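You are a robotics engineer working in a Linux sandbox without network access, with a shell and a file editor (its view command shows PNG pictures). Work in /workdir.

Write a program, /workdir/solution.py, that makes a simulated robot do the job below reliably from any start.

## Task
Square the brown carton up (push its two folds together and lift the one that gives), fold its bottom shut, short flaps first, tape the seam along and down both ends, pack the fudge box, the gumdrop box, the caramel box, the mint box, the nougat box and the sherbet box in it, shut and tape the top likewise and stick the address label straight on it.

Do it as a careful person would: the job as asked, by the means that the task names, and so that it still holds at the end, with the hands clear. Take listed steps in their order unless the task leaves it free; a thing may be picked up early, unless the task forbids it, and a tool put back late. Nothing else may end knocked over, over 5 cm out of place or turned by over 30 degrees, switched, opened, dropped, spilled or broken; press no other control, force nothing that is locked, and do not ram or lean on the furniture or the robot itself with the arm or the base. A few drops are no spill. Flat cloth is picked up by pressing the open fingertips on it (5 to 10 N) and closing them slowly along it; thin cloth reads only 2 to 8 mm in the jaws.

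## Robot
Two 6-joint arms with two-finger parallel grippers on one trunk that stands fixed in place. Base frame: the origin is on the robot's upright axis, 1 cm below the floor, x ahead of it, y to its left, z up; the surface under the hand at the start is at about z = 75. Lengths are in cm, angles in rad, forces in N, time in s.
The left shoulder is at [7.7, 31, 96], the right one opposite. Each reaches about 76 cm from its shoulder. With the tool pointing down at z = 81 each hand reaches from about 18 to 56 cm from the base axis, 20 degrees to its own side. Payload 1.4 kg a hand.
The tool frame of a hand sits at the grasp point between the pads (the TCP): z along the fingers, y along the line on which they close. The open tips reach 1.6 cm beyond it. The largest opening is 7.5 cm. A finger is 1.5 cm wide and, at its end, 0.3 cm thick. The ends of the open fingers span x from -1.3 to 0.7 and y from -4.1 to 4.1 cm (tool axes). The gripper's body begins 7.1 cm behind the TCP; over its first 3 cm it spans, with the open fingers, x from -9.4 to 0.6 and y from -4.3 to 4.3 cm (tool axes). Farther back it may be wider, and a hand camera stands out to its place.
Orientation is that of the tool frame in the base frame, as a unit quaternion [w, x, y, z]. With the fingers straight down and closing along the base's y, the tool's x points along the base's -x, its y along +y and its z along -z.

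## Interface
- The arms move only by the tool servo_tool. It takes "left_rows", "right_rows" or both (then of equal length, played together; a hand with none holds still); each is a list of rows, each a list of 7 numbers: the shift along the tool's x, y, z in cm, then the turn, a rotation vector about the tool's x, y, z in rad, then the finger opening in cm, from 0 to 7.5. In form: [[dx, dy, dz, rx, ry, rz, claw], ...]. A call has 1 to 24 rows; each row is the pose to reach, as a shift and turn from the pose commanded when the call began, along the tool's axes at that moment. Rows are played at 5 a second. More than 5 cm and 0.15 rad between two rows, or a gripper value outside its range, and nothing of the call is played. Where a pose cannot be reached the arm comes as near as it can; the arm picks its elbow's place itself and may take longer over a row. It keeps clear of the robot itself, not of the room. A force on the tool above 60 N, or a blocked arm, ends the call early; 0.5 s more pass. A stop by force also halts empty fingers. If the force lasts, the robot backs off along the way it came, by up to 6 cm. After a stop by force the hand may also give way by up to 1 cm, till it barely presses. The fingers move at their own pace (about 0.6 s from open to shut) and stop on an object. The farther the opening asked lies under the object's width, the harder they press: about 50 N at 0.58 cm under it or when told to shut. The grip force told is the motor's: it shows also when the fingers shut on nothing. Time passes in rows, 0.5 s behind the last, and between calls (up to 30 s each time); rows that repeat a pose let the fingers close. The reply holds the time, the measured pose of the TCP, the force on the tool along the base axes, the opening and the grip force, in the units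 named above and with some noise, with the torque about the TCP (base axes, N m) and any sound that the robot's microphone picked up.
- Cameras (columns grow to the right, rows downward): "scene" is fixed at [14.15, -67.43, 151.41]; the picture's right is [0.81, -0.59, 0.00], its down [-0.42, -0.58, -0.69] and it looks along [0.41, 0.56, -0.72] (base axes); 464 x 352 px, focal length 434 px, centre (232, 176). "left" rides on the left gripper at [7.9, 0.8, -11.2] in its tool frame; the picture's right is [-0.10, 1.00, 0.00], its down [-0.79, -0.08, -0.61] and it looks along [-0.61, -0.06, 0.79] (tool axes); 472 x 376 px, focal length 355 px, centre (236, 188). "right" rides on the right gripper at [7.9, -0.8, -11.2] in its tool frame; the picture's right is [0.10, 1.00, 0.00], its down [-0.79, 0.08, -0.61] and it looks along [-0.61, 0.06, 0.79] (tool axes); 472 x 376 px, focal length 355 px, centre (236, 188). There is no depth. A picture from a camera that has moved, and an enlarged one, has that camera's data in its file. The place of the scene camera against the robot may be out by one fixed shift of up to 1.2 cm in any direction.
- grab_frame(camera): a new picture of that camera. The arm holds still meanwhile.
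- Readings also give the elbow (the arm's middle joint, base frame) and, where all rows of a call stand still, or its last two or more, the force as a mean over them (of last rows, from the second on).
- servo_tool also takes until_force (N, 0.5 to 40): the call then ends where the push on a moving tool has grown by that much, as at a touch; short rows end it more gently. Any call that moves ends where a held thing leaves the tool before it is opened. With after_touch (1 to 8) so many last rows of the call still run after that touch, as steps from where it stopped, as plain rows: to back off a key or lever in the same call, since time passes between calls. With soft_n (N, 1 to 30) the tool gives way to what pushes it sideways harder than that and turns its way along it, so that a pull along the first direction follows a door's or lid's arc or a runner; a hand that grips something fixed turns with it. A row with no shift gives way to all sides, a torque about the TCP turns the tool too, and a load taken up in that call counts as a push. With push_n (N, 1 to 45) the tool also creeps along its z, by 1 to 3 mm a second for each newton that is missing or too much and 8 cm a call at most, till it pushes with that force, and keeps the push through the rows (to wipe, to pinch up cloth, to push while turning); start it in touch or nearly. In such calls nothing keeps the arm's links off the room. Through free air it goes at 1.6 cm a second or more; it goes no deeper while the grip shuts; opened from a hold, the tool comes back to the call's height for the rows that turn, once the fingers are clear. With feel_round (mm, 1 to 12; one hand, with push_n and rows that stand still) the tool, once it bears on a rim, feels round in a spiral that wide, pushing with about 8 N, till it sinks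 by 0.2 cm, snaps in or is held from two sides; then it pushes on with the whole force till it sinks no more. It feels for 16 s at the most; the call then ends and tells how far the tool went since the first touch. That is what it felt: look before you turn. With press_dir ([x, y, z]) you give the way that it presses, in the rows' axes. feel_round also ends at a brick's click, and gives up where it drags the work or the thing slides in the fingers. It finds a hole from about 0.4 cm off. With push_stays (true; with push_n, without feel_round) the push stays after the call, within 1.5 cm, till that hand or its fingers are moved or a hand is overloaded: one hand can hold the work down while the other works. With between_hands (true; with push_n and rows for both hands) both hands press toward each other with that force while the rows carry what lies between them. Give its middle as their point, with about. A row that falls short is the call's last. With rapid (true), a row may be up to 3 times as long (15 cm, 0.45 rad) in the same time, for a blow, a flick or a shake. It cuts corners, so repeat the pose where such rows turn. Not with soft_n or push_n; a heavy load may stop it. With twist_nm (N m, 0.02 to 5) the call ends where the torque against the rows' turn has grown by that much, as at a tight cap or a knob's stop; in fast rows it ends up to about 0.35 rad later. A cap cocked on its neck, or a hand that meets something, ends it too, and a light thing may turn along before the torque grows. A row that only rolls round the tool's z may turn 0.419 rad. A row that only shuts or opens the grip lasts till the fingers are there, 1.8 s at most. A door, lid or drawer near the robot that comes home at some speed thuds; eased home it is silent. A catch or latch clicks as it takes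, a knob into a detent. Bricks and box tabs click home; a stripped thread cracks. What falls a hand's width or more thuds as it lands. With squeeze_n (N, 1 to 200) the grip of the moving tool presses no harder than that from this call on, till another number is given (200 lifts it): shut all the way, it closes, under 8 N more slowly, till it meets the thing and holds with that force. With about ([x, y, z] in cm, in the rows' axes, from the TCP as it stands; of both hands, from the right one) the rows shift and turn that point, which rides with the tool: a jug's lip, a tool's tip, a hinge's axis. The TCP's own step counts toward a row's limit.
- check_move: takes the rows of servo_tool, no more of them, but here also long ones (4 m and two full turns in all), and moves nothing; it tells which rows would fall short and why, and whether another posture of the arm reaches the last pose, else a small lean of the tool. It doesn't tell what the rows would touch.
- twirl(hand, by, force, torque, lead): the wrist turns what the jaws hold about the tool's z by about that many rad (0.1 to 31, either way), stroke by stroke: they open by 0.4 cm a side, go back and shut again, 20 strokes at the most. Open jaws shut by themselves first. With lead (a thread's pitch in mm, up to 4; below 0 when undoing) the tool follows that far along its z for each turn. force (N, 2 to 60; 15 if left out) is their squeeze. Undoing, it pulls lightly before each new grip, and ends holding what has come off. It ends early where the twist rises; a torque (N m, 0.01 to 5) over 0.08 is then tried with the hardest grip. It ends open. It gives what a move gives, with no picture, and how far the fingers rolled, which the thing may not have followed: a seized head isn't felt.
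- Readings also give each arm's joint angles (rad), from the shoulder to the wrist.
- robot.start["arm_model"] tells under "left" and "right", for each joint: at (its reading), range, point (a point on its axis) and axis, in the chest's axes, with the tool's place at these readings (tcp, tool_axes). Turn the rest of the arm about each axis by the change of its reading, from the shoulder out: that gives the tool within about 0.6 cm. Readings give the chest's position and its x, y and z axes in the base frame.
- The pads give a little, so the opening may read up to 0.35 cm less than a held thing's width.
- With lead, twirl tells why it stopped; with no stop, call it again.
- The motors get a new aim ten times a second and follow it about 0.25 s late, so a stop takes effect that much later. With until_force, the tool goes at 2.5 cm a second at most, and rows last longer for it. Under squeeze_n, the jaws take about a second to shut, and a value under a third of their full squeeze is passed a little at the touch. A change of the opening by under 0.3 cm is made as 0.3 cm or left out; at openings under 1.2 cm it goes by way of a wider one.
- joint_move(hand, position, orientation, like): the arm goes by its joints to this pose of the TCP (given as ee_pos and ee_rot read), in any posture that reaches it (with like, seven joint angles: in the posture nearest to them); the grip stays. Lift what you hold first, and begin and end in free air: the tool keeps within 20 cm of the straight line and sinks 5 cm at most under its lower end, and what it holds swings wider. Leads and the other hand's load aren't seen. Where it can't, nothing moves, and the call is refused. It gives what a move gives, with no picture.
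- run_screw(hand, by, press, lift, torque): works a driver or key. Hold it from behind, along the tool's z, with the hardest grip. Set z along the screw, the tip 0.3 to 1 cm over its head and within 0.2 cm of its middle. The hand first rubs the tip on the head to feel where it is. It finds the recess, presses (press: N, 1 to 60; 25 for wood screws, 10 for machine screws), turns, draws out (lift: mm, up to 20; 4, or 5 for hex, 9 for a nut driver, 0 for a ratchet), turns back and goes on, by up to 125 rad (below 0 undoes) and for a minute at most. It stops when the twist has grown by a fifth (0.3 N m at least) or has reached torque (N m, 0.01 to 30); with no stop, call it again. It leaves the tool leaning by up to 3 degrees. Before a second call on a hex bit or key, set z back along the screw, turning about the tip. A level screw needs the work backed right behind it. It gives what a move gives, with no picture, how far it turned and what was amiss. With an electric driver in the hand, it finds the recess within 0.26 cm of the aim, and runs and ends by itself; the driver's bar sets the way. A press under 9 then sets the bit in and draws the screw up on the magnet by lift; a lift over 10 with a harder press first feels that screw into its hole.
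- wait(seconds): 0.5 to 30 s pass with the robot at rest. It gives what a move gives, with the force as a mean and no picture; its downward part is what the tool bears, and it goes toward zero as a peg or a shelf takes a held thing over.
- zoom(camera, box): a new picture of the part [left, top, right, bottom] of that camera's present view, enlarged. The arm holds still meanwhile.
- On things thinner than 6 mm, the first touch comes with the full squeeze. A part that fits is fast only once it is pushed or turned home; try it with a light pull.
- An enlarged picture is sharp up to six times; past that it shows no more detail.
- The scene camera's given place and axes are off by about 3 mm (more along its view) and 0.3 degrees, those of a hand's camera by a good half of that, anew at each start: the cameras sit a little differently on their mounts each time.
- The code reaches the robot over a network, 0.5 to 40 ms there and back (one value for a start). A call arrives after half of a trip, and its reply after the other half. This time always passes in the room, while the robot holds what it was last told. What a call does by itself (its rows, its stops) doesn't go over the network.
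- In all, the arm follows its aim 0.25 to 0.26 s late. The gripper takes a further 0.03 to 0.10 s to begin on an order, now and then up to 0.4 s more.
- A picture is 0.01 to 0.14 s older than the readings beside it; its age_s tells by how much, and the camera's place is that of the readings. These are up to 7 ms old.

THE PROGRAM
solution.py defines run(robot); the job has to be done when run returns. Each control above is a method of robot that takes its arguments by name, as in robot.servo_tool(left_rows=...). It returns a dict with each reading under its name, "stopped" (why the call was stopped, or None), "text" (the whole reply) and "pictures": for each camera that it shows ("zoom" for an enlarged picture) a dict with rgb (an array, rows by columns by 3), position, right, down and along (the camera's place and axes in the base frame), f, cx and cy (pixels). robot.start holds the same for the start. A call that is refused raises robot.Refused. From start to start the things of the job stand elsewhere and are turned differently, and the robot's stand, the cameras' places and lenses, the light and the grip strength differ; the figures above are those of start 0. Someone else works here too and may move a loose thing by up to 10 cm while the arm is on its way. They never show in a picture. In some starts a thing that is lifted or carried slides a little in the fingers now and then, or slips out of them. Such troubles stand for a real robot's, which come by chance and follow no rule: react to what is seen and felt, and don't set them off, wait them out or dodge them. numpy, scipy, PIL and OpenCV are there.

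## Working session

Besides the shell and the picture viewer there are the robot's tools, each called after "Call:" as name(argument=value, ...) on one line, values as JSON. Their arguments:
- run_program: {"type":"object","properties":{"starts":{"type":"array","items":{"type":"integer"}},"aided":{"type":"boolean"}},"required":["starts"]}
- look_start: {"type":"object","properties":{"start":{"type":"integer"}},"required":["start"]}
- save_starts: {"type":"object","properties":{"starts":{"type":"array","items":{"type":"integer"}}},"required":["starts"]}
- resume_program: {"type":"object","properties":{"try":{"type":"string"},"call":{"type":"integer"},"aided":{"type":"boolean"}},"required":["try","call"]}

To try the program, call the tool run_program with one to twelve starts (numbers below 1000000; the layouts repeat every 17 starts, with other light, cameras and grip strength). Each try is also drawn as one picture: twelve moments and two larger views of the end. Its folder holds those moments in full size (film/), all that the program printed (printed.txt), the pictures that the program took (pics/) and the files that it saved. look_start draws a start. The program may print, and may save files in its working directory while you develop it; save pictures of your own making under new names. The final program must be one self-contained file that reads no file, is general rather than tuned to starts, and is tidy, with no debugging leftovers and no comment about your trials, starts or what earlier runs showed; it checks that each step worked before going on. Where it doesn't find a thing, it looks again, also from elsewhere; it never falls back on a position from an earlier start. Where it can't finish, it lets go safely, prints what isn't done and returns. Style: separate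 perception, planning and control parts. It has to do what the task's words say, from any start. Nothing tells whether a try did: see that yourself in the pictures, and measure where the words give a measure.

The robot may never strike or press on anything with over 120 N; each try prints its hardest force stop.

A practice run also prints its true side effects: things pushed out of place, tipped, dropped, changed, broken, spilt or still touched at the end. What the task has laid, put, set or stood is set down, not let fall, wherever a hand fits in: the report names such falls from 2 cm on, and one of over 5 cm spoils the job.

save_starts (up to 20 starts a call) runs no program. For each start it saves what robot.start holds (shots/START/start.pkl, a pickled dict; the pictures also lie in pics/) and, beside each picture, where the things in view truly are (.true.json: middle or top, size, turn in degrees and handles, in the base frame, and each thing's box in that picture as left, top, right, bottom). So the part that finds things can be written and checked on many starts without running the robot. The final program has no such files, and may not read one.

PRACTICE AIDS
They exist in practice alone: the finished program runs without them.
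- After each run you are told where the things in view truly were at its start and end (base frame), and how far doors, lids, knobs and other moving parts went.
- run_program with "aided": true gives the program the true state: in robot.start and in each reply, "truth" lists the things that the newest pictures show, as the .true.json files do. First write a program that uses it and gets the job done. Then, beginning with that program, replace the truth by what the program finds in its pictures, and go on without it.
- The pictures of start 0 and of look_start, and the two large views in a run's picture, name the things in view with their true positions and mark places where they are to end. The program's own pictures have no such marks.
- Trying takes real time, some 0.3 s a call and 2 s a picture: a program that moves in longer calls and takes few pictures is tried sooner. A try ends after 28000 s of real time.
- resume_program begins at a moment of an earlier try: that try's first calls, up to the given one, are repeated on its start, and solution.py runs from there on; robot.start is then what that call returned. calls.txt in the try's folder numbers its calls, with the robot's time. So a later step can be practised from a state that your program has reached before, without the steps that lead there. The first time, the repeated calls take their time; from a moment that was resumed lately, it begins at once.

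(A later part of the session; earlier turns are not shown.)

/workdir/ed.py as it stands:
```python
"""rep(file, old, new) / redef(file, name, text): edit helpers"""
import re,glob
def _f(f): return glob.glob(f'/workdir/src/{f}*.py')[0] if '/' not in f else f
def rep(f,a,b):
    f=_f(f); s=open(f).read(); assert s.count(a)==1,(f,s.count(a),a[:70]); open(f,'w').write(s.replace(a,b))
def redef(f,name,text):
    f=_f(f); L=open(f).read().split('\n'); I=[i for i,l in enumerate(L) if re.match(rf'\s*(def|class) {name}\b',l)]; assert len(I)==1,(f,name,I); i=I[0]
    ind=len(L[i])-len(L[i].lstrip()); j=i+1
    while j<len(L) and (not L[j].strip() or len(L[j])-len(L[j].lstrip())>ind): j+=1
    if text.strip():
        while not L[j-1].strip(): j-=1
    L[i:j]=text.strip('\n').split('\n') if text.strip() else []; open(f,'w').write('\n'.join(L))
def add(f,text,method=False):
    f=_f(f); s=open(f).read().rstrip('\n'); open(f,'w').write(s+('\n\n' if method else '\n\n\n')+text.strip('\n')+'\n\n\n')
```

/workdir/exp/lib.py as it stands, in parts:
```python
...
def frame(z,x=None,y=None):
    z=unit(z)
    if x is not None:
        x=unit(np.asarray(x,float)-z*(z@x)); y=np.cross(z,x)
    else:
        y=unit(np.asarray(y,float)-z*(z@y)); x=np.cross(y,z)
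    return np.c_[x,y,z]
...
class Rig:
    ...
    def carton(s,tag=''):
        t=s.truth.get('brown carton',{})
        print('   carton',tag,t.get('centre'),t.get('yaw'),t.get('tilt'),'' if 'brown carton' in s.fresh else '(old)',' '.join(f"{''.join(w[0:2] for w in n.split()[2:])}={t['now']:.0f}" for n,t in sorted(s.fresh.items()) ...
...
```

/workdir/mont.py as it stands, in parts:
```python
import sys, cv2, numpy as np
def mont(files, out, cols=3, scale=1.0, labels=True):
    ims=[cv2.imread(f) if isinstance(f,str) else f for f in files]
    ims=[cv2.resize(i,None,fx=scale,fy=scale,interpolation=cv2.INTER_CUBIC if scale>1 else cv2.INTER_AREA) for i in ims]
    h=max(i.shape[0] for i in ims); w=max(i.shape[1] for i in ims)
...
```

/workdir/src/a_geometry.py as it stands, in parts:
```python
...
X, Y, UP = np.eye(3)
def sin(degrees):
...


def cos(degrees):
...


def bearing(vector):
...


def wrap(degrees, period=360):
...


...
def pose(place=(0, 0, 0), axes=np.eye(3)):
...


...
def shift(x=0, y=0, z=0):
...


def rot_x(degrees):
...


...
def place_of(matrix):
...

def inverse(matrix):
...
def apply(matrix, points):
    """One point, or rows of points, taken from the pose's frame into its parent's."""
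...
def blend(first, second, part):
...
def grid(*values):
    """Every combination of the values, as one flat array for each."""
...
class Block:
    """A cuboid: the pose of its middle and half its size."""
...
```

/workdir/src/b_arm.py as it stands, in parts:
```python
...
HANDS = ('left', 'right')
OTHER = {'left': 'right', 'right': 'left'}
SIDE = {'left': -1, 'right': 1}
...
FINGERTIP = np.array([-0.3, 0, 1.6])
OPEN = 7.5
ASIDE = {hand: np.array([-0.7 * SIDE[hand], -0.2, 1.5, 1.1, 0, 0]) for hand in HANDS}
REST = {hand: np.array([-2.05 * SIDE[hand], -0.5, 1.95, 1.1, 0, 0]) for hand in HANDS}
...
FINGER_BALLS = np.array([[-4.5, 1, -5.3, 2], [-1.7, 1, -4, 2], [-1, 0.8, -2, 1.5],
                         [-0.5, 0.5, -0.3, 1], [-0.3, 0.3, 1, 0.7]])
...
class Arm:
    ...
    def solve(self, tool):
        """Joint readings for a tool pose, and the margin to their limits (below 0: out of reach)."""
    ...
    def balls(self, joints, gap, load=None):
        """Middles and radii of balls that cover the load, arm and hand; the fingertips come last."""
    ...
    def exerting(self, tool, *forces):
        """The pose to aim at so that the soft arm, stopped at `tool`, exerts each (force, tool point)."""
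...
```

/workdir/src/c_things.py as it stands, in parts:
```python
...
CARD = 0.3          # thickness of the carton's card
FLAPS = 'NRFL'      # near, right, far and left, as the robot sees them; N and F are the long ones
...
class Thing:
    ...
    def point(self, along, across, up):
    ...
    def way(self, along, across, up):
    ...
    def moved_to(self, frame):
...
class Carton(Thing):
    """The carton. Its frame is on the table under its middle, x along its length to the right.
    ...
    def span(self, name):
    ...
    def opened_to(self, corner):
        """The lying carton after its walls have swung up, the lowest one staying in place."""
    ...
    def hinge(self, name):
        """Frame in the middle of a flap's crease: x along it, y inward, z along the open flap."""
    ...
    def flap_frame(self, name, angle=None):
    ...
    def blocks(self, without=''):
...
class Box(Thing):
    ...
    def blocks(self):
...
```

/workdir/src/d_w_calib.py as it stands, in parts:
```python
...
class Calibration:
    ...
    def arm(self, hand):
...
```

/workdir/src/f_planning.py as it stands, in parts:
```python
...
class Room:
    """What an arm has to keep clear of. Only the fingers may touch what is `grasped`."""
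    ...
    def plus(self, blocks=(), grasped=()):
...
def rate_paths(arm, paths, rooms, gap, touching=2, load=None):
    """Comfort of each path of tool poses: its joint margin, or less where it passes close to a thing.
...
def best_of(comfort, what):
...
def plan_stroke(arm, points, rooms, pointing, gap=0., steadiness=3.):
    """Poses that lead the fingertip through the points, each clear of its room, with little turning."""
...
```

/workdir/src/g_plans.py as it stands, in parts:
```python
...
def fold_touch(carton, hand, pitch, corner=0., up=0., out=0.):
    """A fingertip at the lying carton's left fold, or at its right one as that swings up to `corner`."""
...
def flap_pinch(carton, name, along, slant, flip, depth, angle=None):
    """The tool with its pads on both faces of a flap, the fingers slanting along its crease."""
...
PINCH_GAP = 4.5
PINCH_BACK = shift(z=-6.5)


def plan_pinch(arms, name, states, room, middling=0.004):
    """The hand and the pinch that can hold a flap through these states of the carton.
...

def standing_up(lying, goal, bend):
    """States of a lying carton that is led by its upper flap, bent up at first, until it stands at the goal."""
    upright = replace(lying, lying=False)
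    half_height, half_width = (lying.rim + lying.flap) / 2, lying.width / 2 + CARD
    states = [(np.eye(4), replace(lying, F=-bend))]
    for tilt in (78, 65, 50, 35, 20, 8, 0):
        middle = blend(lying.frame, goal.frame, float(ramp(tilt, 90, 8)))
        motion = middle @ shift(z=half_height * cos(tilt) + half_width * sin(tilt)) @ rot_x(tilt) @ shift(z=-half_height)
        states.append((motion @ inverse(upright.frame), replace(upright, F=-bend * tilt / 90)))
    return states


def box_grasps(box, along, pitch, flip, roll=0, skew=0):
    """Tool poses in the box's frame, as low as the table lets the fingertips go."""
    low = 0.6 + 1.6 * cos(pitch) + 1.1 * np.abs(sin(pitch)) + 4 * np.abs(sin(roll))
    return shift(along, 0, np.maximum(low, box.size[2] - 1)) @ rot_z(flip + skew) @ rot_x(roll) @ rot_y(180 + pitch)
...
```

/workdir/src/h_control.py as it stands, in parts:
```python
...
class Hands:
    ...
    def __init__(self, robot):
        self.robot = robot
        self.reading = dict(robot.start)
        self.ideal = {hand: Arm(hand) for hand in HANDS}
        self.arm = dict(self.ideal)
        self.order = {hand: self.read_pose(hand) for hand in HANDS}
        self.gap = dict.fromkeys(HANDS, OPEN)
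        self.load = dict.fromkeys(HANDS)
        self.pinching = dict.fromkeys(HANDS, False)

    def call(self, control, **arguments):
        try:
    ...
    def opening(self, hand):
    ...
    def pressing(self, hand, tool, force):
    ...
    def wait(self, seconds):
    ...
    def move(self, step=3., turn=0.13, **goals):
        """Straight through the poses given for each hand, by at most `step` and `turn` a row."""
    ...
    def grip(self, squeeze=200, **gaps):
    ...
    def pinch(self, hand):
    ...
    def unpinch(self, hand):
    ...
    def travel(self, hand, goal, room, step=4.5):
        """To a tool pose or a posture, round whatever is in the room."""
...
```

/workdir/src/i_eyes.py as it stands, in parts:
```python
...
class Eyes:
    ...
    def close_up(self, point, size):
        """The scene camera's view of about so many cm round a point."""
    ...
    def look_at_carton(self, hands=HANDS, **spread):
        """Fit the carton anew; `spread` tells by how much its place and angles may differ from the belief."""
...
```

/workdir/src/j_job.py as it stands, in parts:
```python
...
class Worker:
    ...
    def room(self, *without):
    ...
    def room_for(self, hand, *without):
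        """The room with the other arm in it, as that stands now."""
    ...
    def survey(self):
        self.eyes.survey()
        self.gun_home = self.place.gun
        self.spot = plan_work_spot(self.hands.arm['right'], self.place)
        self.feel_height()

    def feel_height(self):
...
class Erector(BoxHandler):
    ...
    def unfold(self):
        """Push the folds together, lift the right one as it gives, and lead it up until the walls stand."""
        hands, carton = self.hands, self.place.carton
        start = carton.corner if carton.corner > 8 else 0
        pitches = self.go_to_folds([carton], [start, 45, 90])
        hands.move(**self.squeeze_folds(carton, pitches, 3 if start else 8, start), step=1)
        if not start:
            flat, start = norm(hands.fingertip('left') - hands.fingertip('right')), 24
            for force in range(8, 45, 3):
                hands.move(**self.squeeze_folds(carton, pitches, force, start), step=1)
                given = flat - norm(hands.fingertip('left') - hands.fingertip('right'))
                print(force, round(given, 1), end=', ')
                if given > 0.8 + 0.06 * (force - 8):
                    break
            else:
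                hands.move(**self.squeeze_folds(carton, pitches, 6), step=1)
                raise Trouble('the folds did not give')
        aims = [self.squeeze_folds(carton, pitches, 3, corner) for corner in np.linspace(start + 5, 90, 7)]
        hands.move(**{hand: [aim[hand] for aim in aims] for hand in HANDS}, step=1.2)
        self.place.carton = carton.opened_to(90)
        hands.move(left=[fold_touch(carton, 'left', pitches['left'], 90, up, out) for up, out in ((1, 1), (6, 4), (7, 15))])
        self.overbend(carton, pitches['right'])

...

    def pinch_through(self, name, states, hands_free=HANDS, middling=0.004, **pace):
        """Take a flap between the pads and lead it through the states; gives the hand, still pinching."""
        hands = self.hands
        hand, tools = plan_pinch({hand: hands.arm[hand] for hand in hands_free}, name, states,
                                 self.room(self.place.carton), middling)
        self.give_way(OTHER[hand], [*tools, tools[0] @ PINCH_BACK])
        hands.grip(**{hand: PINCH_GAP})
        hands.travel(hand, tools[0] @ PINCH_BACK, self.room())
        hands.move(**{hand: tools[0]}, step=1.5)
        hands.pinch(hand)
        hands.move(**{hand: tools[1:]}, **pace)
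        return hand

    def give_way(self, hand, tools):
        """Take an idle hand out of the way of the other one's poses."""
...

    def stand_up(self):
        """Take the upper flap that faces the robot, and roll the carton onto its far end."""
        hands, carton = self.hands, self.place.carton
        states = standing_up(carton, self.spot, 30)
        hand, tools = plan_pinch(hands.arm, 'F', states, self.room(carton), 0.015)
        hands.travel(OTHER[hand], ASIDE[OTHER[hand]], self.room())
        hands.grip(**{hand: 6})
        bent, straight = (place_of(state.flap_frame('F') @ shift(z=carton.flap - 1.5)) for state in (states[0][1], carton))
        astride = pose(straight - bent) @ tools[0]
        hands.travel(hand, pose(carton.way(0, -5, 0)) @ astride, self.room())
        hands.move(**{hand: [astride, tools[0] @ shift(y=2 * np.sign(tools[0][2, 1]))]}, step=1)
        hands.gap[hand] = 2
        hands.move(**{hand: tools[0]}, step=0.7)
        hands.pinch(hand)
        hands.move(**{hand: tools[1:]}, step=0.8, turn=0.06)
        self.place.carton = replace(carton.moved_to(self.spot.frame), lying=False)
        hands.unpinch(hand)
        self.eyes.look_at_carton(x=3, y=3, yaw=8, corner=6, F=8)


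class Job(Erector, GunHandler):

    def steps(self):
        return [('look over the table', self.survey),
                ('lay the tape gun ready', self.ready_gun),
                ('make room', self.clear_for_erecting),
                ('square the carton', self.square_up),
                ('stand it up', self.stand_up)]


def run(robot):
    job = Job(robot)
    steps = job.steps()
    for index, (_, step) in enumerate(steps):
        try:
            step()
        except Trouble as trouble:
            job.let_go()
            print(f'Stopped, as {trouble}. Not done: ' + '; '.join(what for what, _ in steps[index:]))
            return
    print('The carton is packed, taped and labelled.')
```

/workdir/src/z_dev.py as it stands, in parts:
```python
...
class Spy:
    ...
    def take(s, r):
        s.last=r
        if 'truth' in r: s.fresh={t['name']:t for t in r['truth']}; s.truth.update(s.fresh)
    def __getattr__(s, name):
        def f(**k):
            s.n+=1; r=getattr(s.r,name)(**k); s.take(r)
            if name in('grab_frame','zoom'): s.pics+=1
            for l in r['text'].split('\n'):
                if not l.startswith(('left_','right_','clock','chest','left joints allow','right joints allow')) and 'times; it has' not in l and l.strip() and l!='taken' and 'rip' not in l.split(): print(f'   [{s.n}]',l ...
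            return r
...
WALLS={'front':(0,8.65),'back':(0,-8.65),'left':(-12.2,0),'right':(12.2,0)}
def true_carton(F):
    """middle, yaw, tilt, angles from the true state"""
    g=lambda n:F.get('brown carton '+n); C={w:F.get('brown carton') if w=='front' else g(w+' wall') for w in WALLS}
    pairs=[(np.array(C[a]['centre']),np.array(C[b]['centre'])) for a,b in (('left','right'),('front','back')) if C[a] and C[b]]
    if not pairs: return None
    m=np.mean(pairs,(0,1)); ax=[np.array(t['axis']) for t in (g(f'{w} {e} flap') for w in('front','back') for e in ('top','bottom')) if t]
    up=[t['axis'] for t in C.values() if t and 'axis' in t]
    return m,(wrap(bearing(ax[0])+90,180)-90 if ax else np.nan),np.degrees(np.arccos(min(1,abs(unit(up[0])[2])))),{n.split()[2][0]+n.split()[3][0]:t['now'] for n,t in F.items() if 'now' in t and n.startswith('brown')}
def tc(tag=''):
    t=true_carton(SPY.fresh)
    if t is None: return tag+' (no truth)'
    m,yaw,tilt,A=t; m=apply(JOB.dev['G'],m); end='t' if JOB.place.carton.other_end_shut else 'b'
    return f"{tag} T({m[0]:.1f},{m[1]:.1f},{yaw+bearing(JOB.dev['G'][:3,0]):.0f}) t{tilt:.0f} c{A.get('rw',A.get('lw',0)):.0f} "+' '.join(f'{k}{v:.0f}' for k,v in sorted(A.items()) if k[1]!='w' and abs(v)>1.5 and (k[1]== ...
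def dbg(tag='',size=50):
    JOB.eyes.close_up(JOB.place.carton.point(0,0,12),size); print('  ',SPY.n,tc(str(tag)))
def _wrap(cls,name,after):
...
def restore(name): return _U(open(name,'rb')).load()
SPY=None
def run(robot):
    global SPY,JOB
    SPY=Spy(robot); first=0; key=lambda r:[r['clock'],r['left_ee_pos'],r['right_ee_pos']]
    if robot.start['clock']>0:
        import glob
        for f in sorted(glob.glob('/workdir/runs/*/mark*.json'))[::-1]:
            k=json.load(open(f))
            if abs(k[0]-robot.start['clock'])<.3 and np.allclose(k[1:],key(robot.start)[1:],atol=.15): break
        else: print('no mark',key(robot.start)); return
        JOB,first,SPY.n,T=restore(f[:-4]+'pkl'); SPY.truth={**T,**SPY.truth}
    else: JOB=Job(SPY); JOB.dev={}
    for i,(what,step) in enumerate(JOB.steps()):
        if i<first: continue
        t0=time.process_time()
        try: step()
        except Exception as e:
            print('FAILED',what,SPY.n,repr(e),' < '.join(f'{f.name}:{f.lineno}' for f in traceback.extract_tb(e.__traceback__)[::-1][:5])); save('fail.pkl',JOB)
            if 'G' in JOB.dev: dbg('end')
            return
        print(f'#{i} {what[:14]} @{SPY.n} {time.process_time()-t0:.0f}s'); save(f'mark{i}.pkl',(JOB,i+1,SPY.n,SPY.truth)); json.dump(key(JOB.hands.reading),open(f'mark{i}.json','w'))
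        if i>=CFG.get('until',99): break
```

```bash
cd /workdir && export PYTHONPATH=$PYTHONPATH:. ; cat > tmp/g4.py <<'E'
from tmp.g3 import *
J=restore('runs/045_start13/mark3.pkl')[0]; c=J.place.carton; st=standing_up(c,J.spot,30); h,T=plan_pinch(J.hands.arm,'F',st,J.room(c),.015); print(h,place_of(T).round(1).tolist(),T[-1][:3,2])
for x,y,yaw in ((46,-10,-70),(46,-10,-80),(46,-10,-90),(46,-3,-75),(46,-3,-90),(52,-2,-80),(52,-2,-90),(40,-12,-80),(38,3,-70)):
    c=Carton(x,y,74,yaw,corner=90,lying=False); room=Room(74); st=lambda n,b:[(np.eye(4),replace(c,**{n:a})) for a in np.linspace(0,b,4)]
    print(x,y,yaw,' | '.join(h[0]+n+str(b)+' '+pp(h,n,st(n,b),room) for h,n,b in (('left','L',0),('left','L',35),('left','L',50),('right','R',50),('right','L',50))))
for x,y,yaw in ((46,-10,-55),(52,-2,-55),(42,-2,-65)):
    c=Carton(x,y,74,yaw,corner=90,lying=False); print(x,y,yaw,' | '.join(h[0]+n+str(b)+' '+pp(h,n,st(n,b),room) for h,n,b in (('left','L',0),('left','L',20),('left','L',35),('right','L',50))))
E
python3 tmp/g4.py; sed -n 167,183p runs/045_start13/calls.txt | cut -c1-110
```

```text
(46,-10,-55) (74,-7,356) ['(50,52,86)', '(50,-79,-96)', '(22,-13,176)'] (20,-62,18) [ 0.    0.01  0.01 -0.01 -0.    0.01]
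left [[32.9, 2.4, 93.6], [35.8, -0.3, 98.1], [39.2, -2.7, 101.6], [43.2, -4.9, 103.9], [47.0, -6.3, 104.4], [50.3, -7.1, 103.0], [52.5, -7.6, 100.6], [53.6, -6.8, 98.4]] [ 0.43 -0.61 -0.67]
46 -10 -70 lL0   0,-56,2 m0.63 | lL35    --------    | lL50    --------    | rR50  -2, 24,2 m0.54 | rL50   2,-24,2 m0.44
46 -10 -80 lL0   0,-40,2 m0.62 | lL35  -3,-72,2 m0.33 | lL50    --------    | rR50   0, 32,1 m0.58 | rL50   0,-32,1 m0.37
46 -10 -90 lL0   0,-40,2 m0.74 | lL35  -2,-56,2 m0.44 | lL50    --------    | rR50   0, 32,2 m0.43 | rL50   0,-32,2 m0.21
46 -3 -75 lL0   0,-40,2 m0.71 | lL35  -3,-72,2 m0.33 | lL50    --------    | rR50   0, 32,1 m0.56 | rL50   2,-32,2 m0.20
46 -3 -90 lL0   0,-32,2 m0.66 | lL35  -2,-48,2 m0.61 | lL50    --------    | rR50   2, 40,2 m0.42 | rL50   0,-48,1 m0.19
52 -2 -80 lL0   0,-40,2 m0.76 | lL35  -2,-56,2 m0.49 | lL50    --------    | rR50  -3, 32,2 m0.31 | rL50   0,-48,1 m0.10
52 -2 -90 lL0   0,-32,2 m0.44 | lL35  -2,-48,2 m0.38 | lL50    --------    | rR50   0, 48,1 m0.47 | rL50    --------   
40 -12 -80 lL0   0,-48,2 m0.71 | lL35  -3,-72,2 m0.25 | lL50    --------    | rR50   0, 32,1 m0.56 | rL50   2,-24,2 m0.46
38 3 -70 lL0   0,-40,2 m0.65 | lL35  -3,-72,2 m0.24 | lL50    --------    | rR50   0, 32,2 m0.43 | rL50   2,-32,2 m0.22
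46 -10 -55 lL0    --------    | lL20    --------    | lL35    --------    | rL50   2,-24,2 m0.55
52 -2 -55 lL0  -2,-64,2 m0.45 | lL20    --------    | lL35    --------    | rL50   0,-32,2 m0.13
42 -2 -65 lL0  -2,-56,2 m0.61 | lL20  -3,-72,2 m0.27 | lL35    --------    | rL50   0,-32,1 m0.38
167 323.6 s servo_tool
168 324.8 s servo_tool
169 328.3 s servo_tool
170 331.6 s servo_tool
171 334.4 s servo_tool
172 335.6 s servo_tool
173 336.5 s servo_tool
174 341.2 s servo_tool
175 346.0 s servo_tool
176 347.1 s servo_tool
177 348.5 s servo_tool
178 350.7 s servo_tool
179 350.7 s grab_frame
180 353.3 s servo_tool
181 353.4 s grab_frame
182 353.4 s zoom
```

```bash
cd /workdir && export PYTHONPATH=$PYTHONPATH:. ; python3 - <<'E'
from ed import *
redef('z_','true_carton','''
def true_carton(F):
    """middle, yaw, tilt, angles from the true state"""
    g=lambda n:F.get('brown carton '+n); A={n.split()[2][0]+n.split()[3][0]:t['now'] for n,t in F.items() if 'now' in t and n.startswith('brown')}
    th=A.get('rw',A.get('lw',180-A.get('bw',np.nan))); A['rw']=th; th=90 if np.isnan(th) else th; P,Q=[],[]
    for w,(x,y) in WALLS.items():
        c=np.array([x-y*cos(th),y*sin(th),0]); t=F.get('brown carton') if w=='front' else g(w+' wall'); d=np.array([np.sign(y),0,0]) if y else np.sign(x)*np.array([cos(th),-sin(th),0])
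        if t: P.append(c); Q.append(t['centre'])
        for e,s in (('bottom',-1),('top',1)):
            t=g(f'{w} {e} flap')
            if t: p=c+[0,0,s*(4.7 if x else 5.07)]; P+=[p,p+8*s*d]; Q+=[t['pivot'],np.array(t['pivot'])+8*np.array(t['axis'])]
    if len(P)<3: return None
    P,Q=np.array(P,float),np.array(Q,float); R=Rotation.align_vectors(Q-Q.mean(0),P-P.mean(0))[0].as_matrix()
    return Q.mean(0)-R@P.mean(0),wrap(bearing(R[:,0])+90,180)-90,np.degrees(np.arccos(min(1,abs(R[2,2])))),A
''')
rep('z_',"s.fresh={t['name']:t for t in r['truth']}; s.truth.update(s.fresh)","s.fresh.update({t['name']:t for t in r['truth']}); s.truth.update(s.fresh)")
rep('z_',"s.n+=1; r=getattr(s.r,name)(**k); s.take(r)","""s.n+=1; r=getattr(s.r,name)(**k)
            if name in('servo_tool','wait') and 'travel' not in [f.name for f in traceback.extract_stack()]: s.fresh={}
            s.take(r)""")
rep('z_',"""    JOB.eyes.close_up(JOB.place.carton.point(0,0,12),size); print('  ',SPY.n,tc(str(tag)))""",
"""    v=JOB.eyes.close_up(JOB.place.carton.point(0,0,12) if at is None else at,size); cv2.imwrite(f'dbg{SPY.n:04d}.png',np.clip(np.exp(v.level)-4,0,255).astype(np.uint8)[...,::-1] if 'zoom' not in SPY.last['pictures'] else SPY.last['pictures']['zoom']['rgb'][...,::-1])
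    if tag!='': print('  ',SPY.n,tc(str(tag)))""")
rep('z_',"def dbg(tag='',size=50):","def dbg(tag='',size=50,at=None):")
redef('j_','overbend','''
    def overbend(self, carton, pitch):
        """Lean the walls well past square for a while, so that they spring back to square."""
        hands = self.hands
        corners = np.array([105, 105, 116, 127, 137])
        states = [carton.opened_to(corner) for corner in corners]
        tops = [place_of(state.hinge('F') @ shift(-1, -up, -state.wall / 2)) for state, up in zip(states, (4, 0, 0, 0, -0.4))]
        room = self.room(self.place.carton)
        leaning = fold_touch(carton, 'right', pitch, np.array([90, 100, 110]), -2)
        hands.move(right=leaning[1:], step=1.2); dbg('lean')
        self.place.carton = states[0]
        stroke = plan_stroke(hands.arm['left'], tops, [replace(room, balls=hands.balls('right')).plus(state.blocks())
                                                       for state in states], carton.way(0.3, 0.4, -1))
        hands.travel('left', stroke[0], self.room())
        hands.move(left=stroke[1:], step=1)
        hands.wait(7); dbg('over')
        hands.move(left=stroke[-2::-1], step=1.5)
        hands.move(right=[*leaning[::-1], fold_touch(carton, 'right', pitch, 75, 3, 1)], step=1.5)
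        self.place.carton = carton.opened_to(90)
''')
rep('j_',"""        hands.unpinch(hand)
        self.eyes.look_at_carton(x=3, y=3, yaw=8, corner=6, F=8)""","""        dbg('stood'); hands.unpinch(hand); dbg('free')
        self.eyes.look_at_carton(x=3, y=3, yaw=8, corner=6, F=8)""")
rep('j_',"""        hands.move(**{hand: tools[1:]}, step=0.8, turn=0.06)
""","""        for tool in tools[1:]: hands.move(**{hand: tool}, step=0.8, turn=0.06); dbg('up')
""")
rep('j_',"        self.feel_height()\n","        self.feel_height()\n") 
E
./build; cat > dm <<'E'
#!/bin/bash
# ./dm run [cols scale] [from to]: montage of dbg pictures
cd /workdir; d=$(ls -d runs/$1* | tail -1); python3 mont.py tmp/m.png ${2:-4} ${3:-.75} $(ls $d/dbg*.png | sed -n "${4:-1},${5:-99}p")
E
chmod +x dm
```

```text
(no output)
```

Call:
resume_program(try="045_start13", call=128, aided=true)

```text
start 13: the program ran to its end; ended at 368 s after 78 calls; force stops 0; side effects: none; picture: runs/046_start13/film.png
truly, at the start (base frame, cm): brown carton middle [40.6, -4.5, 73.3], turned -95.0 degrees; fudge box middle [58.2, 24.9, 74.7], turned 73.0 degrees; brown carton inside top [36.2, -4.1, 81.9], turned -95.0 degrees; gumdrop box middle [30.4, 27.7, 74.4], turned 48.0 degrees; caramel box middle [35.7, 16.3, 74.6], turned -63.0 degrees; mint box middle [46.1, 28.1, 74.2], turned 93.0 degrees; nougat box middle [65.1, 12.2, 74.4], turned 136.0 degrees; sherbet box middle [58.8, -7.6, 74.5], turned -169.0 degrees; address label middle [55.5, -41.4, 80.6], turned -95.0 degrees; brown carton left bottom flap middle [32.0, -0.2, 74.0], turned to 0.0 degrees (shut 90.0, open 0.0); brown carton left wall middle [40.9, -1.0, 74.0], turned to 2.0 degrees (shut 90.0, open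 0.0); brown carton front bottom flap middle [31.3, -3.7, 73.3], turned to 0.0 degrees (shut 90.0, open 0.0); brown carton back bottom flap middle [29.8, -20.6, 74.2], turned to 0.0 degrees (shut 90.0, open 0.0); brown carton left top flap middle [49.9, -1.7, 74.0], turned to 0.0 degrees (shut 90.0, open 0.0); brown carton right bottom flap middle [29.9, -24.1, 73.6], turned to -0.0 degrees (shut 90.0, open 0.0); brown carton back wall middle [39.2, -21.4, 74.2], turned to 178.0 degrees (shut 90.0, open 0.0)
truly, at the end (base frame, cm): brown carton middle [32.1, -7.4, 73.3], turned -77.0 degrees; fudge box middle [58.2, 24.9, 74.7], turned 73.0 degrees; gumdrop box middle [30.4, 27.7, 74.4], turned 48.0 degrees; caramel box middle [39.7, 41.2, 74.6], turned -120.0 degrees; mint box middle [46.1, 28.1, 74.2], turned 93.0 degrees; nougat box middle [65.1, 12.2, 74.4], turned 136.0 degrees; sherbet box middle [34.4, 34.9, 74.5], turned 60.0 degrees; address label middle [55.5, -41.4, 80.6], turned -95.0 degrees; brown carton back top flap middle [42.3, -9.8, 89.9], turned to 0.1 degrees (shut 90.0, open 0.0); brown carton back wall middle [33.2, -12.0, 90.0], turned to 106.3 degrees (shut 90.0, open 0.0); brown carton back bottom flap middle [24.1, -14.2, 90.4], turned to -6.1 degrees (shut 90.0, open 0.0); brown carton left top flap middle [38.5, 4.3, 81.7], turned to -0.5 degrees (shut 90.0, open 0.0); brown carton right top flap middle [44.2, -19.4, 81.6], turned to -0.0 degrees (shut 90.0, open 0.0); brown carton right wall middle [35.5, -21.5, 81.6], turned to 73.7 degrees (shut 90.0, open 0.0); brown carton left wall middle [29.8, 2.2, 81.7], turned to 73.7 degrees (shut 90.0, open 0.0); brown carton right bottom flap middle [26.7, -23.6, 81.5], turned to -0.2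 degrees (shut 90.0, open 0.0)
truly, parts that move: brown carton left bottom flap turns from 90 (shut) to 0 (open) degrees: 0 at the start, 0 to 0.1 on the way, 0.1 at the end; brown carton left wall turns from 90 (shut) to 0 (open) degrees: 2 at the start, 2 to 135 on the way, 73.7 at the end; brown carton front bottom flap turns from 90 (shut) to 0 (open) degrees: 0 at the start, 0 to 0.2 on the way, 0.1 at the end; brown carton back bottom flap turns from 90 (shut) to 0 (open) degrees: 0 at the start, -22.7 to 0 on the way, -6.1 at the end; brown carton left top flap turns from 90 (shut) to 0 (open) degrees: 0 at the start, -0.6 to 0 on the way, -0.5 at the end; brown carton right bottom flap turns from 90 (shut) to 0 (open) degrees: -0 at the start, -0.2 to -0 on the way, -0.2 at the end; brown carton back wall turns from 90 (shut) to 0 (open) degrees: 178 at the start, 45 to 178 on the way, 106.3 at the end; brown carton right wall turns from 90 (shut) to 0 (open) degrees: 2 at the start, 2 to 135 on the way, 73.7 at the end
  133 see(40.2,-12.9,-96) c2  | T(40.3,-12.8,-96) t90 c2 
  144 see(44.0,-7.8,-86) c2  | T(44.0,-7.8,-86) t90 c2 
8 0.1, 11 0.3, 14 0.5, 17 0.7, 20 0.9, 23 1.7, 26 2.0,    160 lean T(43.0,5.8,-87) t90 c100 
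   164 over T(42.7,9.9,-87) t90 c135 
  171 see(42.8,2.4,-86) c92  | T(42.8,2.2,-86) t90 c92 
#3 square the car @171 3s
   180 up T(43.3,0.9,-81) t73 c88 bb-18
   182 up T(43.7,-0.4,-76) t61 c86 bb-15
   184 up T(44.2,-2.1,-70) t48 c82 bb-13
   186 up T(45.0,-3.6,-64) t38 c78 bb-13
   188 up T(46.3,-4.1,-60) t29 c70 bb-13
   190 up T(47.8,-4.2,-56) t23 c58 bb-12
   192 up T(48.8,-3.8,-57) t15 c50 bb-7
   193 stood T(48.8,-3.8,-57) t15 c50 bb-7
   196 free T(48.0,-2.4,-61) t17 c70 bb-6
  206 see(32.2,-10.1,-20) c78 F52 | T(33.3,-9.4,-78) t85 c74 bb-6
#4 stand it up @206 2s
```

```bash
cd /workdir && ./dm 046 4 .7
```

```text
(no output)
```

View /workdir/tmp/m.png

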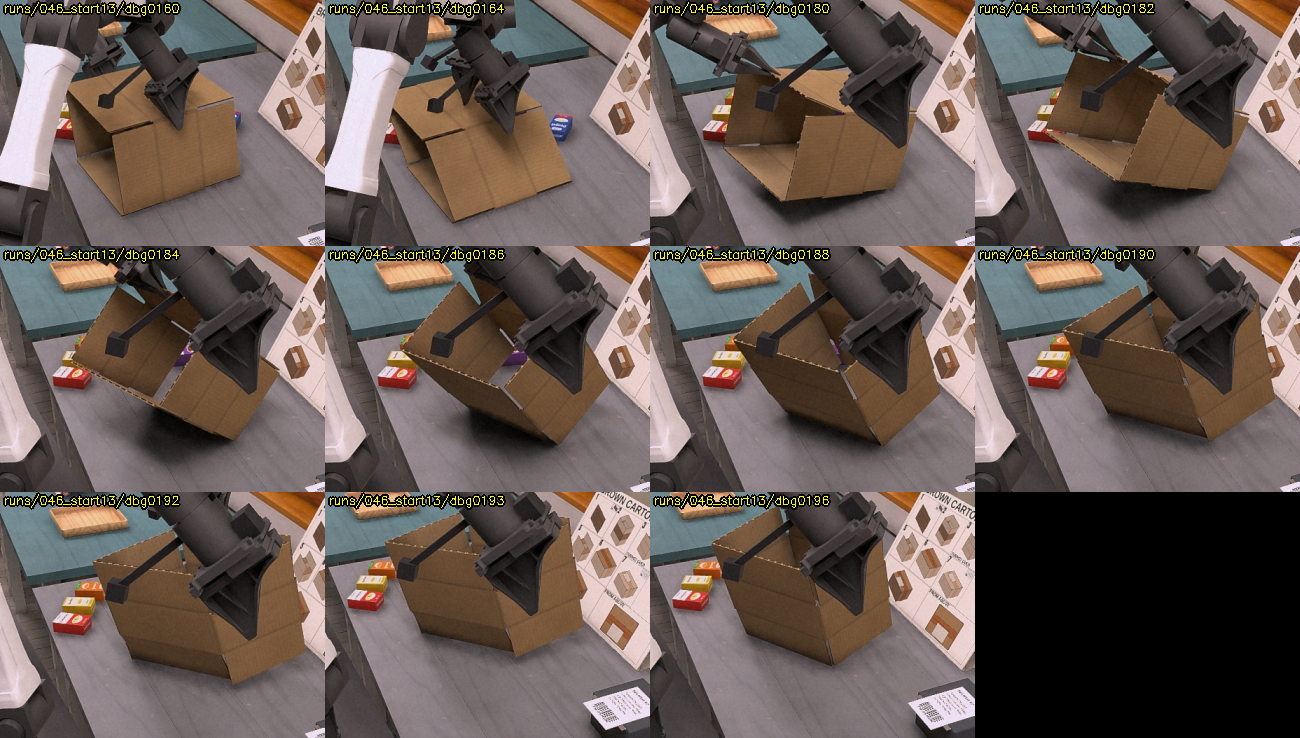

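```bash
cd /workdir && export PYTHONPATH=$PYTHONPATH:. ; python3 - <<'E'
from ed import *
redef('g_','standing_up','''
def standing_up(lying, goal, bend):
    """States of a lying carton that is lifted by its upper flap, set on an edge, and tipped upright at the goal."""
    upright, half_width = replace(lying, lying=False), lying.width / 2 + CARD
    first = lying.frame @ shift(y=lying.flap / 2 - lying.rim / 2)
    last = goal.frame @ shift(y=-half_width)
    states = [(np.eye(4), replace(lying, F=-bend))]
    for tilt, part, lift in ((75, 0, 1), (60, 0.15, 2.5), (50, 0.6, 2.5), (43, 1, 2), (43, 1, -0.2), (30, 1, -0.2),
                             (15, 1, -0.1), (0, 1, 0)):
        tipped = rot_x(tilt) @ shift(y=half_width)
        swing = min(0, apply(tipped, [0, half_width, lying.rim])[1])
        motion = blend(first, last, part) @ shift(0, -swing, lift) @ tipped
        states.append((motion @ inverse(upright.frame), replace(upright, F=-bend * tilt / 90)))
    return states
''')
rep('g_',"PINCH_BACK = shift(z=-6.5)\n","")
redef('g_','plan_pinch','''
def plan_pinch(arm, name, states, room, middling=0.004):
    """Poses of a pinch that holds a flap through states of the carton; the first and last are clear of it.

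    A state is a pair: a motion of the whole carton, and the carton that it is applied to.
    """
    half = states[0][1].span(name) / 2 - 2.5
    along, slant, flip, depth = grid(np.linspace(-half, half, 9), np.arange(-80, 81, 8), [0, 180], [1.2, 2.2])
    pinches = [motion @ flap_pinch(carton, name, along, slant, flip, depth) for motion, carton in states]
    rooms = []
    for motion, carton in states:
        blocks = [Block(motion @ block.frame, block.half) for block in carton.blocks()]
        flap = blocks.pop(4 + FLAPS.index(name))
        rooms.append(room.plus(blocks, [flap]))
    comfort, ends = rate_paths(arm, np.stack(pinches, 1), rooms, 0, 0), []
    for end in (0, -1):
        (motion, carton), flap = states[end], rooms[end].grasped[-1]
        below = (pinches[end][:, :3, :3] @ FINGER_BALLS[:, :3].T).swapaxes(1, 2) @ -flap.frame[:3, 2] + FINGER_BALLS[:, 3]
        ends.append(motion @ flap_pinch(carton, name, along, slant, flip, -1.2 - below.max(1)))
        comfort = np.minimum(comfort, rate_paths(arm, np.stack([ends[-1], pinches[end]], 1), rooms[end], PINCH_GAP, 0) + 0.05)
    best = best_of(comfort - middling * np.abs(along) - 0.001 * np.abs(slant) + 0.06 * depth, 'pinch the flap')
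    return np.array([tools[best] for tools in (ends[0], *pinches, ends[1])])


def folding(carton, name, angle):
    """States of the carton while one flap is folded to the angle."""
    return [(np.eye(4), replace(carton, **{name: now})) for now in np.linspace(getattr(carton, name), angle, 5)]
''')
redef('h_','unpinch','''
    def unpinch(self, hand, clear):
        self.grip(**{hand: PINCH_GAP})
        self.pinching[hand] = False
        self.move(**{hand: clear}, step=2)
''')
redef('j_','pinch_through','''
    def take_flap(self, hand, name, states, middling=0.004):
        """Pinch a flap so that it can be led through the states; gives the poses for them and for leaving."""
        hands, carton = self.hands, self.place.carton
        busy = hands.pinching[OTHER[hand]] or hands.holding_down[OTHER[hand]]
        tools = plan_pinch(hands.arm[hand], name, states, self.room_for(hand, carton) if busy else self.room(carton), middling)
        if not busy:
            self.give_way(OTHER[hand], tools)
        hands.grip(**{hand: PINCH_GAP})
        hands.travel(hand, tools[0], self.room())
        hands.move(**{hand: tools[1]}, step=1.5)
        hands.pinch(hand)
        return tools[2:]
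''')
rep('h_',"""        self.pinching = dict.fromkeys(HANDS, False)
""","""        self.pinching = dict.fromkeys(HANDS, False)
        self.holding_down = dict.fromkeys(HANDS, False)
""")
redef('j_','stand_up','''
    def stand_up(self):
        """Take the upper flap that faces the robot, and roll the carton onto its far end."""
        hands, carton = self.hands, self.place.carton
        states = standing_up(carton, self.spot, 30)
        _, first, *tools, clear = plan_pinch(hands.arm['left'], 'F', states, self.room(carton), 0.03)
        hands.travel('right', ASIDE['right'], self.room())
        hands.grip(left=6)
        bent, straight = (place_of(state.flap_frame('F') @ shift(z=carton.flap - 1.5)) for state in (states[0][1], carton))
        astride = pose(straight - bent) @ first
        hands.travel('left', pose(carton.way(0, -5, 0)) @ astride, self.room())
        hands.move(left=[astride, first @ shift(y=2 * np.sign(first[2, 1]))], step=1)
        hands.gap['left'] = 2
        hands.move(left=first, step=0.7)
        hands.pinch('left'); print('gap', hands.opening('left'))
        for tool in tools: hands.move(left=tool, step=0.8, turn=0.06); dbg('up')
        self.place.carton = replace(carton.moved_to(self.spot.frame), lying=False)
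        hands.unpinch('left', clear)
        self.eyes.look_at_carton(x=3, y=3, yaw=8, corner=6, F=8)


class Folder(Erector):
    """Folds the flaps of the standing carton's upper end."""
    CREASE = 50         # a fresh crease is too stiff for a push; pinched and bent this far, it gives

    def crease(self, hand, name):
        hands, carton = self.hands, self.place.carton
        states = folding(carton, name, self.CREASE)
        *tools, back, clear = self.take_flap(hand, name, states + states[-2:-1])
        hands.move(**{hand: [hands.pressing(hand, tool, -3 * UP) for tool in tools]}, step=1, turn=0.07); dbg('creased ' + name)
        hands.wait(3)
        hands.move(**{hand: back}, step=1)
        self.place.carton = replace(carton, **{name: 0.6 * self.CREASE})
        hands.unpinch(hand, clear)
        self.eyes.look_at_carton(corner=4, **{name: 15})

    def crease_short_flaps(self):
        for name in 'RL':
            self.crease('right', name)
''')
rep('j_',"class Job(Erector, GunHandler)","class Job(Folder, GunHandler)")
rep('j_',"('stand it up', self.stand_up)]","('stand it up', self.stand_up),\n                ('crease the short flaps', self.crease_short_flaps)]")
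rep('j_',"; dbg('lean')",""); rep('j_',"; dbg('over')","")
rep('b_',"np.array([-0.7 * SIDE[hand], -0.2, 1.5, 1.1, 0, 0])","np.array([-1.1 * SIDE[hand], -0.4, 1.8, 1.1, 0, 0])")
E
./build
```

```text
(no output)
```

Call:
resume_program(try="046_start13", call=171, aided=true)

```text
start 13: the program ran to its end; ended at 369 s after 31 calls; force stops 0; side effects: none; picture: runs/047_start13/film.png
truly, at the start (base frame, cm): brown carton middle [40.6, -4.5, 73.3], turned -95.0 degrees; fudge box middle [58.2, 24.9, 74.7], turned 73.0 degrees; brown carton inside top [36.2, -4.1, 81.9], turned -95.0 degrees; gumdrop box middle [30.4, 27.7, 74.4], turned 48.0 degrees; caramel box middle [35.7, 16.3, 74.6], turned -63.0 degrees; mint box middle [46.1, 28.1, 74.2], turned 93.0 degrees; nougat box middle [65.1, 12.2, 74.4], turned 136.0 degrees; sherbet box middle [58.8, -7.6, 74.5], turned -169.0 degrees; address label middle [55.5, -41.4, 80.6], turned -95.0 degrees; brown carton left bottom flap middle [32.0, -0.2, 74.0], turned to 0.0 degrees (shut 90.0, open 0.0); brown carton left wall middle [40.9, -1.0, 74.0], turned to 2.0 degrees (shut 90.0, open 0.0); brown carton front bottom flap middle [31.3, -3.7, 73.3], turned to 0.0 degrees (shut 90.0, open 0.0); brown carton back bottom flap middle [29.8, -20.6, 74.2], turned to 0.0 degrees (shut 90.0, open 0.0); brown carton left top flap middle [49.9, -1.7, 74.0], turned to 0.0 degrees (shut 90.0, open 0.0); brown carton right bottom flap middle [29.9, -24.1, 73.6], turned to -0.0 degrees (shut 90.0, open 0.0); brown carton back wall middle [39.2, -21.4, 74.2], turned to 178.0 degrees (shut 90.0, open 0.0)
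truly, at the end (base frame, cm): brown carton middle [36.3, -13.4, 86.7], turned -55.0 degrees; fudge box middle [58.2, 24.9, 74.7], turned 73.0 degrees; gumdrop box middle [30.4, 27.7, 74.4], turned 48.0 degrees; caramel box middle [39.7, 41.2, 74.6], turned -120.0 degrees; sherbet box middle [34.4, 34.9, 74.5], turned 60.0 degrees; address label middle [55.5, -41.4, 80.6], turned -95.0 degrees; brown carton left bottom flap middle [37.2, 0.4, 95.7], turned to -0.0 degrees (shut 90.0, open 0.0); brown carton front bottom flap middle [36.3, -13.4, 96.1], turned to 0.1 degrees (shut 90.0, open 0.0); brown carton left wall middle [37.2, 0.4, 86.7], turned to 80.7 degrees (shut 90.0, open 0.0); brown carton back bottom flap middle [52.3, -5.6, 96.1], turned to -5.2 degrees (shut 90.0, open 0.0); brown carton back wall middle [51.9, -5.8, 86.7], turned to 99.3 degrees (shut 90.0, open 0.0); brown carton right bottom flap middle [51.1, -19.6, 95.7], turned to -0.1 degrees (shut 90.0, open 0.0); brown carton left top flap middle [37.2, 0.4, 77.7], turned to 0.1 degrees (shut 90.0, open 0.0); brown carton front top flap middle [36.4, -13.4, 77.4], turned to 1.0 degrees (shut 90.0, open 0.0); brown carton right wall middle [51.1, -19.6, 86.7], turned to 80.7 degrees (shut 90.0, open 0.0); brown carton back top flap middle [51.9, -5.8, 77.4], turned to 0.7 degrees (shut 90.0, open 0.0)
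truly, parts that move: brown carton left bottom flap turns from 90 (shut) to 0 (open) degrees: 0 at the start, 0 to 0 on the way, -0 at the end; brown carton left wall turns from 90 (shut) to 0 (open) degrees: 2 at the start, 2 to 135 on the way, 80.7 at the end; brown carton front bottom flap turns from 90 (shut) to 0 (open) degrees: 0 at the start, 0 to 0.2 on the way, 0.1 at the end; brown carton back bottom flap turns from 90 (shut) to 0 (open) degrees: 0 at the start, -22.4 to 0 on the way, -5.2 at the end; brown carton left top flap turns from 90 (shut) to 0 (open) degrees: 0 at the start, 0 to 0.1 on the way, 0.1 at the end; brown carton right bottom flap turns from 90 (shut) to 0 (open) degrees: -0 at the start, -0.1 to -0 on the way, -0.1 at the end; brown carton back wall turns from 90 (shut) to 0 (open) degrees: 178 at the start, 45 to 178 on the way, 99.3 at the end; brown carton back top flap turns from 90 (shut) to 0 (open) degrees: 0 at the start, 0 to 0.7 on the way, 0.7 at the end
gap 0.29
   180 up T(40.2,2.4,-85) t67 c90 bb-16
   182 up T(36.2,0.4,-81) t49 c89 bb-10
   184 up T(35.0,-7.9,-68) t42 c87 bb-10
   186 up T(34.9,-15.7,-55) t38 c87 bb-10
   188 up T(35.2,-16.3,-55) t37 c80 bb-8
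   190 up T(38.0,-14.5,-55) t25 c80 bb-5
   192 up T(41.4,-11.5,-55) t14 c82 bb-4
   194 up T(44.5,-9.4,-55) t0 c81 
  201 see(44.6,-9.4,-54) c80 F-4 | T(44.5,-9.4,-55) t0 c81 bb-5
#4 stand it up @201 1s
FAILED crease the short flaps 201 AttributeError("'Hands' object has no attribute 'holding_down'") take_flap:1816 < crease:1859 < crease_short_flaps:1869 < run:1972
   202 end T(44.5,-9.4,-55) t0 c81 bb-5
```

```bash
cd /workdir && export PYTHONPATH=$PYTHONPATH:. ; python3 - <<'E'
from ed import *
rep('z_',"SPY.truth={**T,**SPY.truth}","""SPY.truth={**T,**SPY.truth}; N=Job(SPY)
        for a,b in ((JOB,N),(JOB.hands,N.hands),(JOB.eyes,N.eyes),(JOB.place,N.place)): a.__dict__.update({**b.__dict__,**a.__dict__})""")
add('g_','''
def plan_flap_pushes(arms, flaps, states, forces, room, spread=0., free=None):
    """For each hand, aims for its shut fingertip that push its flap through the states with these forces.

    In the first state the tips hover before the flaps, which then still stand as in the carton `free`.
    """
    rooms, aims = [room.plus(state.blocks()) for state in [free or states[0], *states[1:]]], {}
    for hand, name in flaps.items():
        arm, frames = arms[hand], [state.flap_frame(name) for state in states]
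        aside = SIDE[hand] * np.broadcast_to(spread, len(states))
        points = [apply(frame, [0, -0.35, 6.6]) + states[0].way(along, 0, 0) for frame, along in zip(frames, aside)]
        tools = plan_stroke(arm, points, rooms, states[0].way(-0.5 * SIDE[hand], 0, -1))
        aims[hand] = np.array([arm.exerting(tool, (force * frame[:3, 1], FINGERTIP))
                               for tool, force, frame in zip(tools, forces, frames)])
        rooms = [replace(each, balls=arm.balls(arm.solve(tool)[0], 0)) for each, tool in zip(rooms, tools)]
    return aims
''')
rep('j_',"""        for tool in tools: hands.move(left=tool, step=0.8, turn=0.06); dbg('up')
""","""        hands.move(left=tools, step=0.7, turn=0.05)
""")
rep('j_',"; print('gap', hands.opening('left'))","")
redef('j_','crease','''
    def crease(self, hand, name, first_states=()):
        hands = self.hands
        carton = replace(self.place.carton.opened_to(90), **{name: 0}) if first_states else self.place.carton
        states = folding(carton, name, self.CREASE)
        *tools, back, clear = self.take_flap(hand, name, [*first_states, *states, states[-2]])
        hands.move(**{hand: [hands.pressing(hand, tool, -3 * UP) for tool in tools]}, step=1, turn=0.07); dbg('creased ' + name)
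        hands.wait(3)
        hands.move(**{hand: back}, step=1)
        self.place.carton = replace(carton, **{name: 0.6 * self.CREASE})
        hands.unpinch(hand, clear)
''')
redef('j_','crease_short_flaps','''
    def crease_short_flaps(self):
        """The left hand holds a long flap, so that the right one can pull the walls square as it begins."""
        as_it_stands = [(np.eye(4), self.place.carton)]
        clear, = self.take_flap('left', 'N', as_it_stands)
        self.crease('right', 'R', as_it_stands)
        self.hands.unpinch('left', clear)
        self.eyes.look_at_carton(corner=4, R=15)
        self.crease('right', 'L')
        self.eyes.look_at_carton(corner=4, L=15)

    def push_flaps(self, flaps, angles, forces, spread=0.):
        """Push two opposite flaps down together, hold them until the creases have set, and let them rise."""
        hands, carton = self.hands, self.place.carton
        names = list(flaps.values())
        states = [replace(carton, **{name: getattr(carton, name) - 22 for name in names})]
        states += [replace(carton, **dict.fromkeys(names, angle)) for angle in angles]
        aims = plan_flap_pushes(hands.arm, flaps, states, [0, *forces], self.room(carton), spread, carton)
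        hands.grip(left=0, right=0)
        self.give_way('left', aims['right'][:1])
        for hand in ('right', 'left'):
            hands.travel(hand, aims[hand][0], self.room())
        hands.move(**{hand: aims[hand][1:] for hand in HANDS}, step=1, turn=0.1)
        hands.wait(6); dbg('pushed')
        hands.move(**{hand: aims[hand][-2::-1] for hand in HANDS}, step=1.5)
        self.place.carton = replace(carton, **dict.fromkeys(names, 0.6 * angles[-1]))
        self.eyes.look_at_carton(**dict.fromkeys(names, 12))

    def fold_short_bottom_flaps(self):
        self.push_flaps(dict(left='L', right='R'), [45, 70, 90, 110, 130, 152], [1, 3, 3, 3, 3, 3.5])

    def fold_long_bottom_flaps(self):
        for name in 'NF':
            self.crease('left', name)
            self.eyes.look_at_carton(**{name: 15})
        self.push_flaps(dict(left='F', right='N'), [35, 55, 72, 90], [1, 4, 5, 7], [0, 0, 0, 1.5, 3])
''')
rep('j_',"('crease the short flaps', self.crease_short_flaps)]","""('crease the short flaps', self.crease_short_flaps),
                ('fold the short flaps', self.fold_short_bottom_flaps),
                ('fold the long flaps', self.fold_long_bottom_flaps)]""")
E
./build
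```

```text
(no output)
```

Call:
resume_program(try="047_start13", call=201, aided=true)

```text
start 13: the program ran to its end; ended at 375 s after 5 calls; force stops 0; side effects: parcel front bottom is still touched; picture: runs/048_start13/film.png
truly, at the start (base frame, cm): brown carton middle [40.6, -4.5, 73.3], turned -95.0 degrees; fudge box middle [58.2, 24.9, 74.7], turned 73.0 degrees; brown carton inside top [36.2, -4.1, 81.9], turned -95.0 degrees; gumdrop box middle [30.4, 27.7, 74.4], turned 48.0 degrees; caramel box middle [35.7, 16.3, 74.6], turned -63.0 degrees; mint box middle [46.1, 28.1, 74.2], turned 93.0 degrees; nougat box middle [65.1, 12.2, 74.4], turned 136.0 degrees; sherbet box middle [58.8, -7.6, 74.5], turned -169.0 degrees; address label middle [55.5, -41.4, 80.6], turned -95.0 degrees; brown carton left bottom flap middle [32.0, -0.2, 74.0], turned to 0.0 degrees (shut 90.0, open 0.0); brown carton left wall middle [40.9, -1.0, 74.0], turned to 2.0 degrees (shut 90.0, open 0.0); brown carton front bottom flap middle [31.3, -3.7, 73.3], turned to 0.0 degrees (shut 90.0, open 0.0); brown carton back bottom flap middle [29.8, -20.6, 74.2], turned to 0.0 degrees (shut 90.0, open 0.0); brown carton left top flap middle [49.9, -1.7, 74.0], turned to 0.0 degrees (shut 90.0, open 0.0); brown carton right bottom flap middle [29.9, -24.1, 73.6], turned to -0.0 degrees (shut 90.0, open 0.0); brown carton back wall middle [39.2, -21.4, 74.2], turned to 178.0 degrees (shut 90.0, open 0.0)
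truly, at the end (base frame, cm): brown carton middle [36.6, -13.3, 86.7], turned -55.0 degrees; brown carton inside top [43.6, -8.2, 91.2], turned -55.0 degrees; gumdrop box middle [30.4, 27.7, 74.4], turned 48.0 degrees; caramel box middle [39.7, 41.2, 74.6], turned -120.0 degrees; sherbet box middle [34.4, 34.9, 74.5], turned 60.0 degrees; address label middle [55.5, -41.4, 80.6], turned -95.0 degrees; brown carton front bottom flap middle [36.6, -13.2, 96.1], turned to 0.6 degrees (shut 90.0, open 0.0); brown carton left bottom flap middle [37.4, 0.5, 95.7], turned to -0.0 degrees (shut 90.0, open 0.0); brown carton left wall middle [37.4, 0.5, 86.7], turned to 80.5 degrees (shut 90.0, open 0.0); brown carton right bottom flap middle [51.4, -19.4, 95.7], turned to -0.1 degrees (shut 90.0, open 0.0); brown carton back bottom flap middle [52.5, -5.4, 96.1], turned to -5.2 degrees (shut 90.0, open 0.0); brown carton front top flap middle [36.6, -13.2, 77.4], turned to 0.9 degrees (shut 90.0, open 0.0); brown carton back wall middle [52.2, -5.6, 86.7], turned to 99.5 degrees (shut 90.0, open 0.0); brown carton right wall middle [51.4, -19.4, 86.7], turned to 80.5 degrees (shut 90.0, open 0.0); brown carton right top flap middle [51.4, -19.4, 77.7], turned to -0.0 degrees (shut 90.0, open 0.0); brown carton back top flap middle [52.1, -5.6, 77.4], turned to 1.0 degrees (shut 90.0, open 0.0)
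truly, parts that move: brown carton left bottom flap turns from 90 (shut) to 0 (open) degrees: 0 at the start, 0 to 0 on the way, -0 at the end; brown carton left wall turns from 90 (shut) to 0 (open) degrees: 2 at the start, 2 to 91.6 on the way, 80.5 at the end; brown carton front bottom flap turns from 90 (shut) to 0 (open) degrees: 0 at the start, 0 to 0.6 on the way, 0.6 at the end; brown carton back bottom flap turns from 90 (shut) to 0 (open) degrees: 0 at the start, -22.4 to 0 on the way, -5.2 at the end; brown carton left top flap turns from 90 (shut) to 0 (open) degrees: 0 at the start, 0 to 0 on the way, 0 at the end; brown carton right bottom flap turns from 90 (shut) to 0 (open) degrees: -0 at the start, -0.1 to -0 on the way, -0.1 at the end; brown carton back wall turns from 90 (shut) to 0 (open) degrees: 178 at the start, 88.4 to 178 on the way, 99.5 at the end; brown carton back top flap turns from 90 (shut) to 0 (open) degrees: -0 at the start, -0 to 1 on the way, 1 at the end
FAILED crease the short flaps 205 Trouble('no way to pinch the flap') best_of:992 < plan_pinch:1208 < take_flap:1834 < crease:1877 < crease_short_flaps:1888
   206 end T(44.7,-9.3,-54) t0 c80 bb-5
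```

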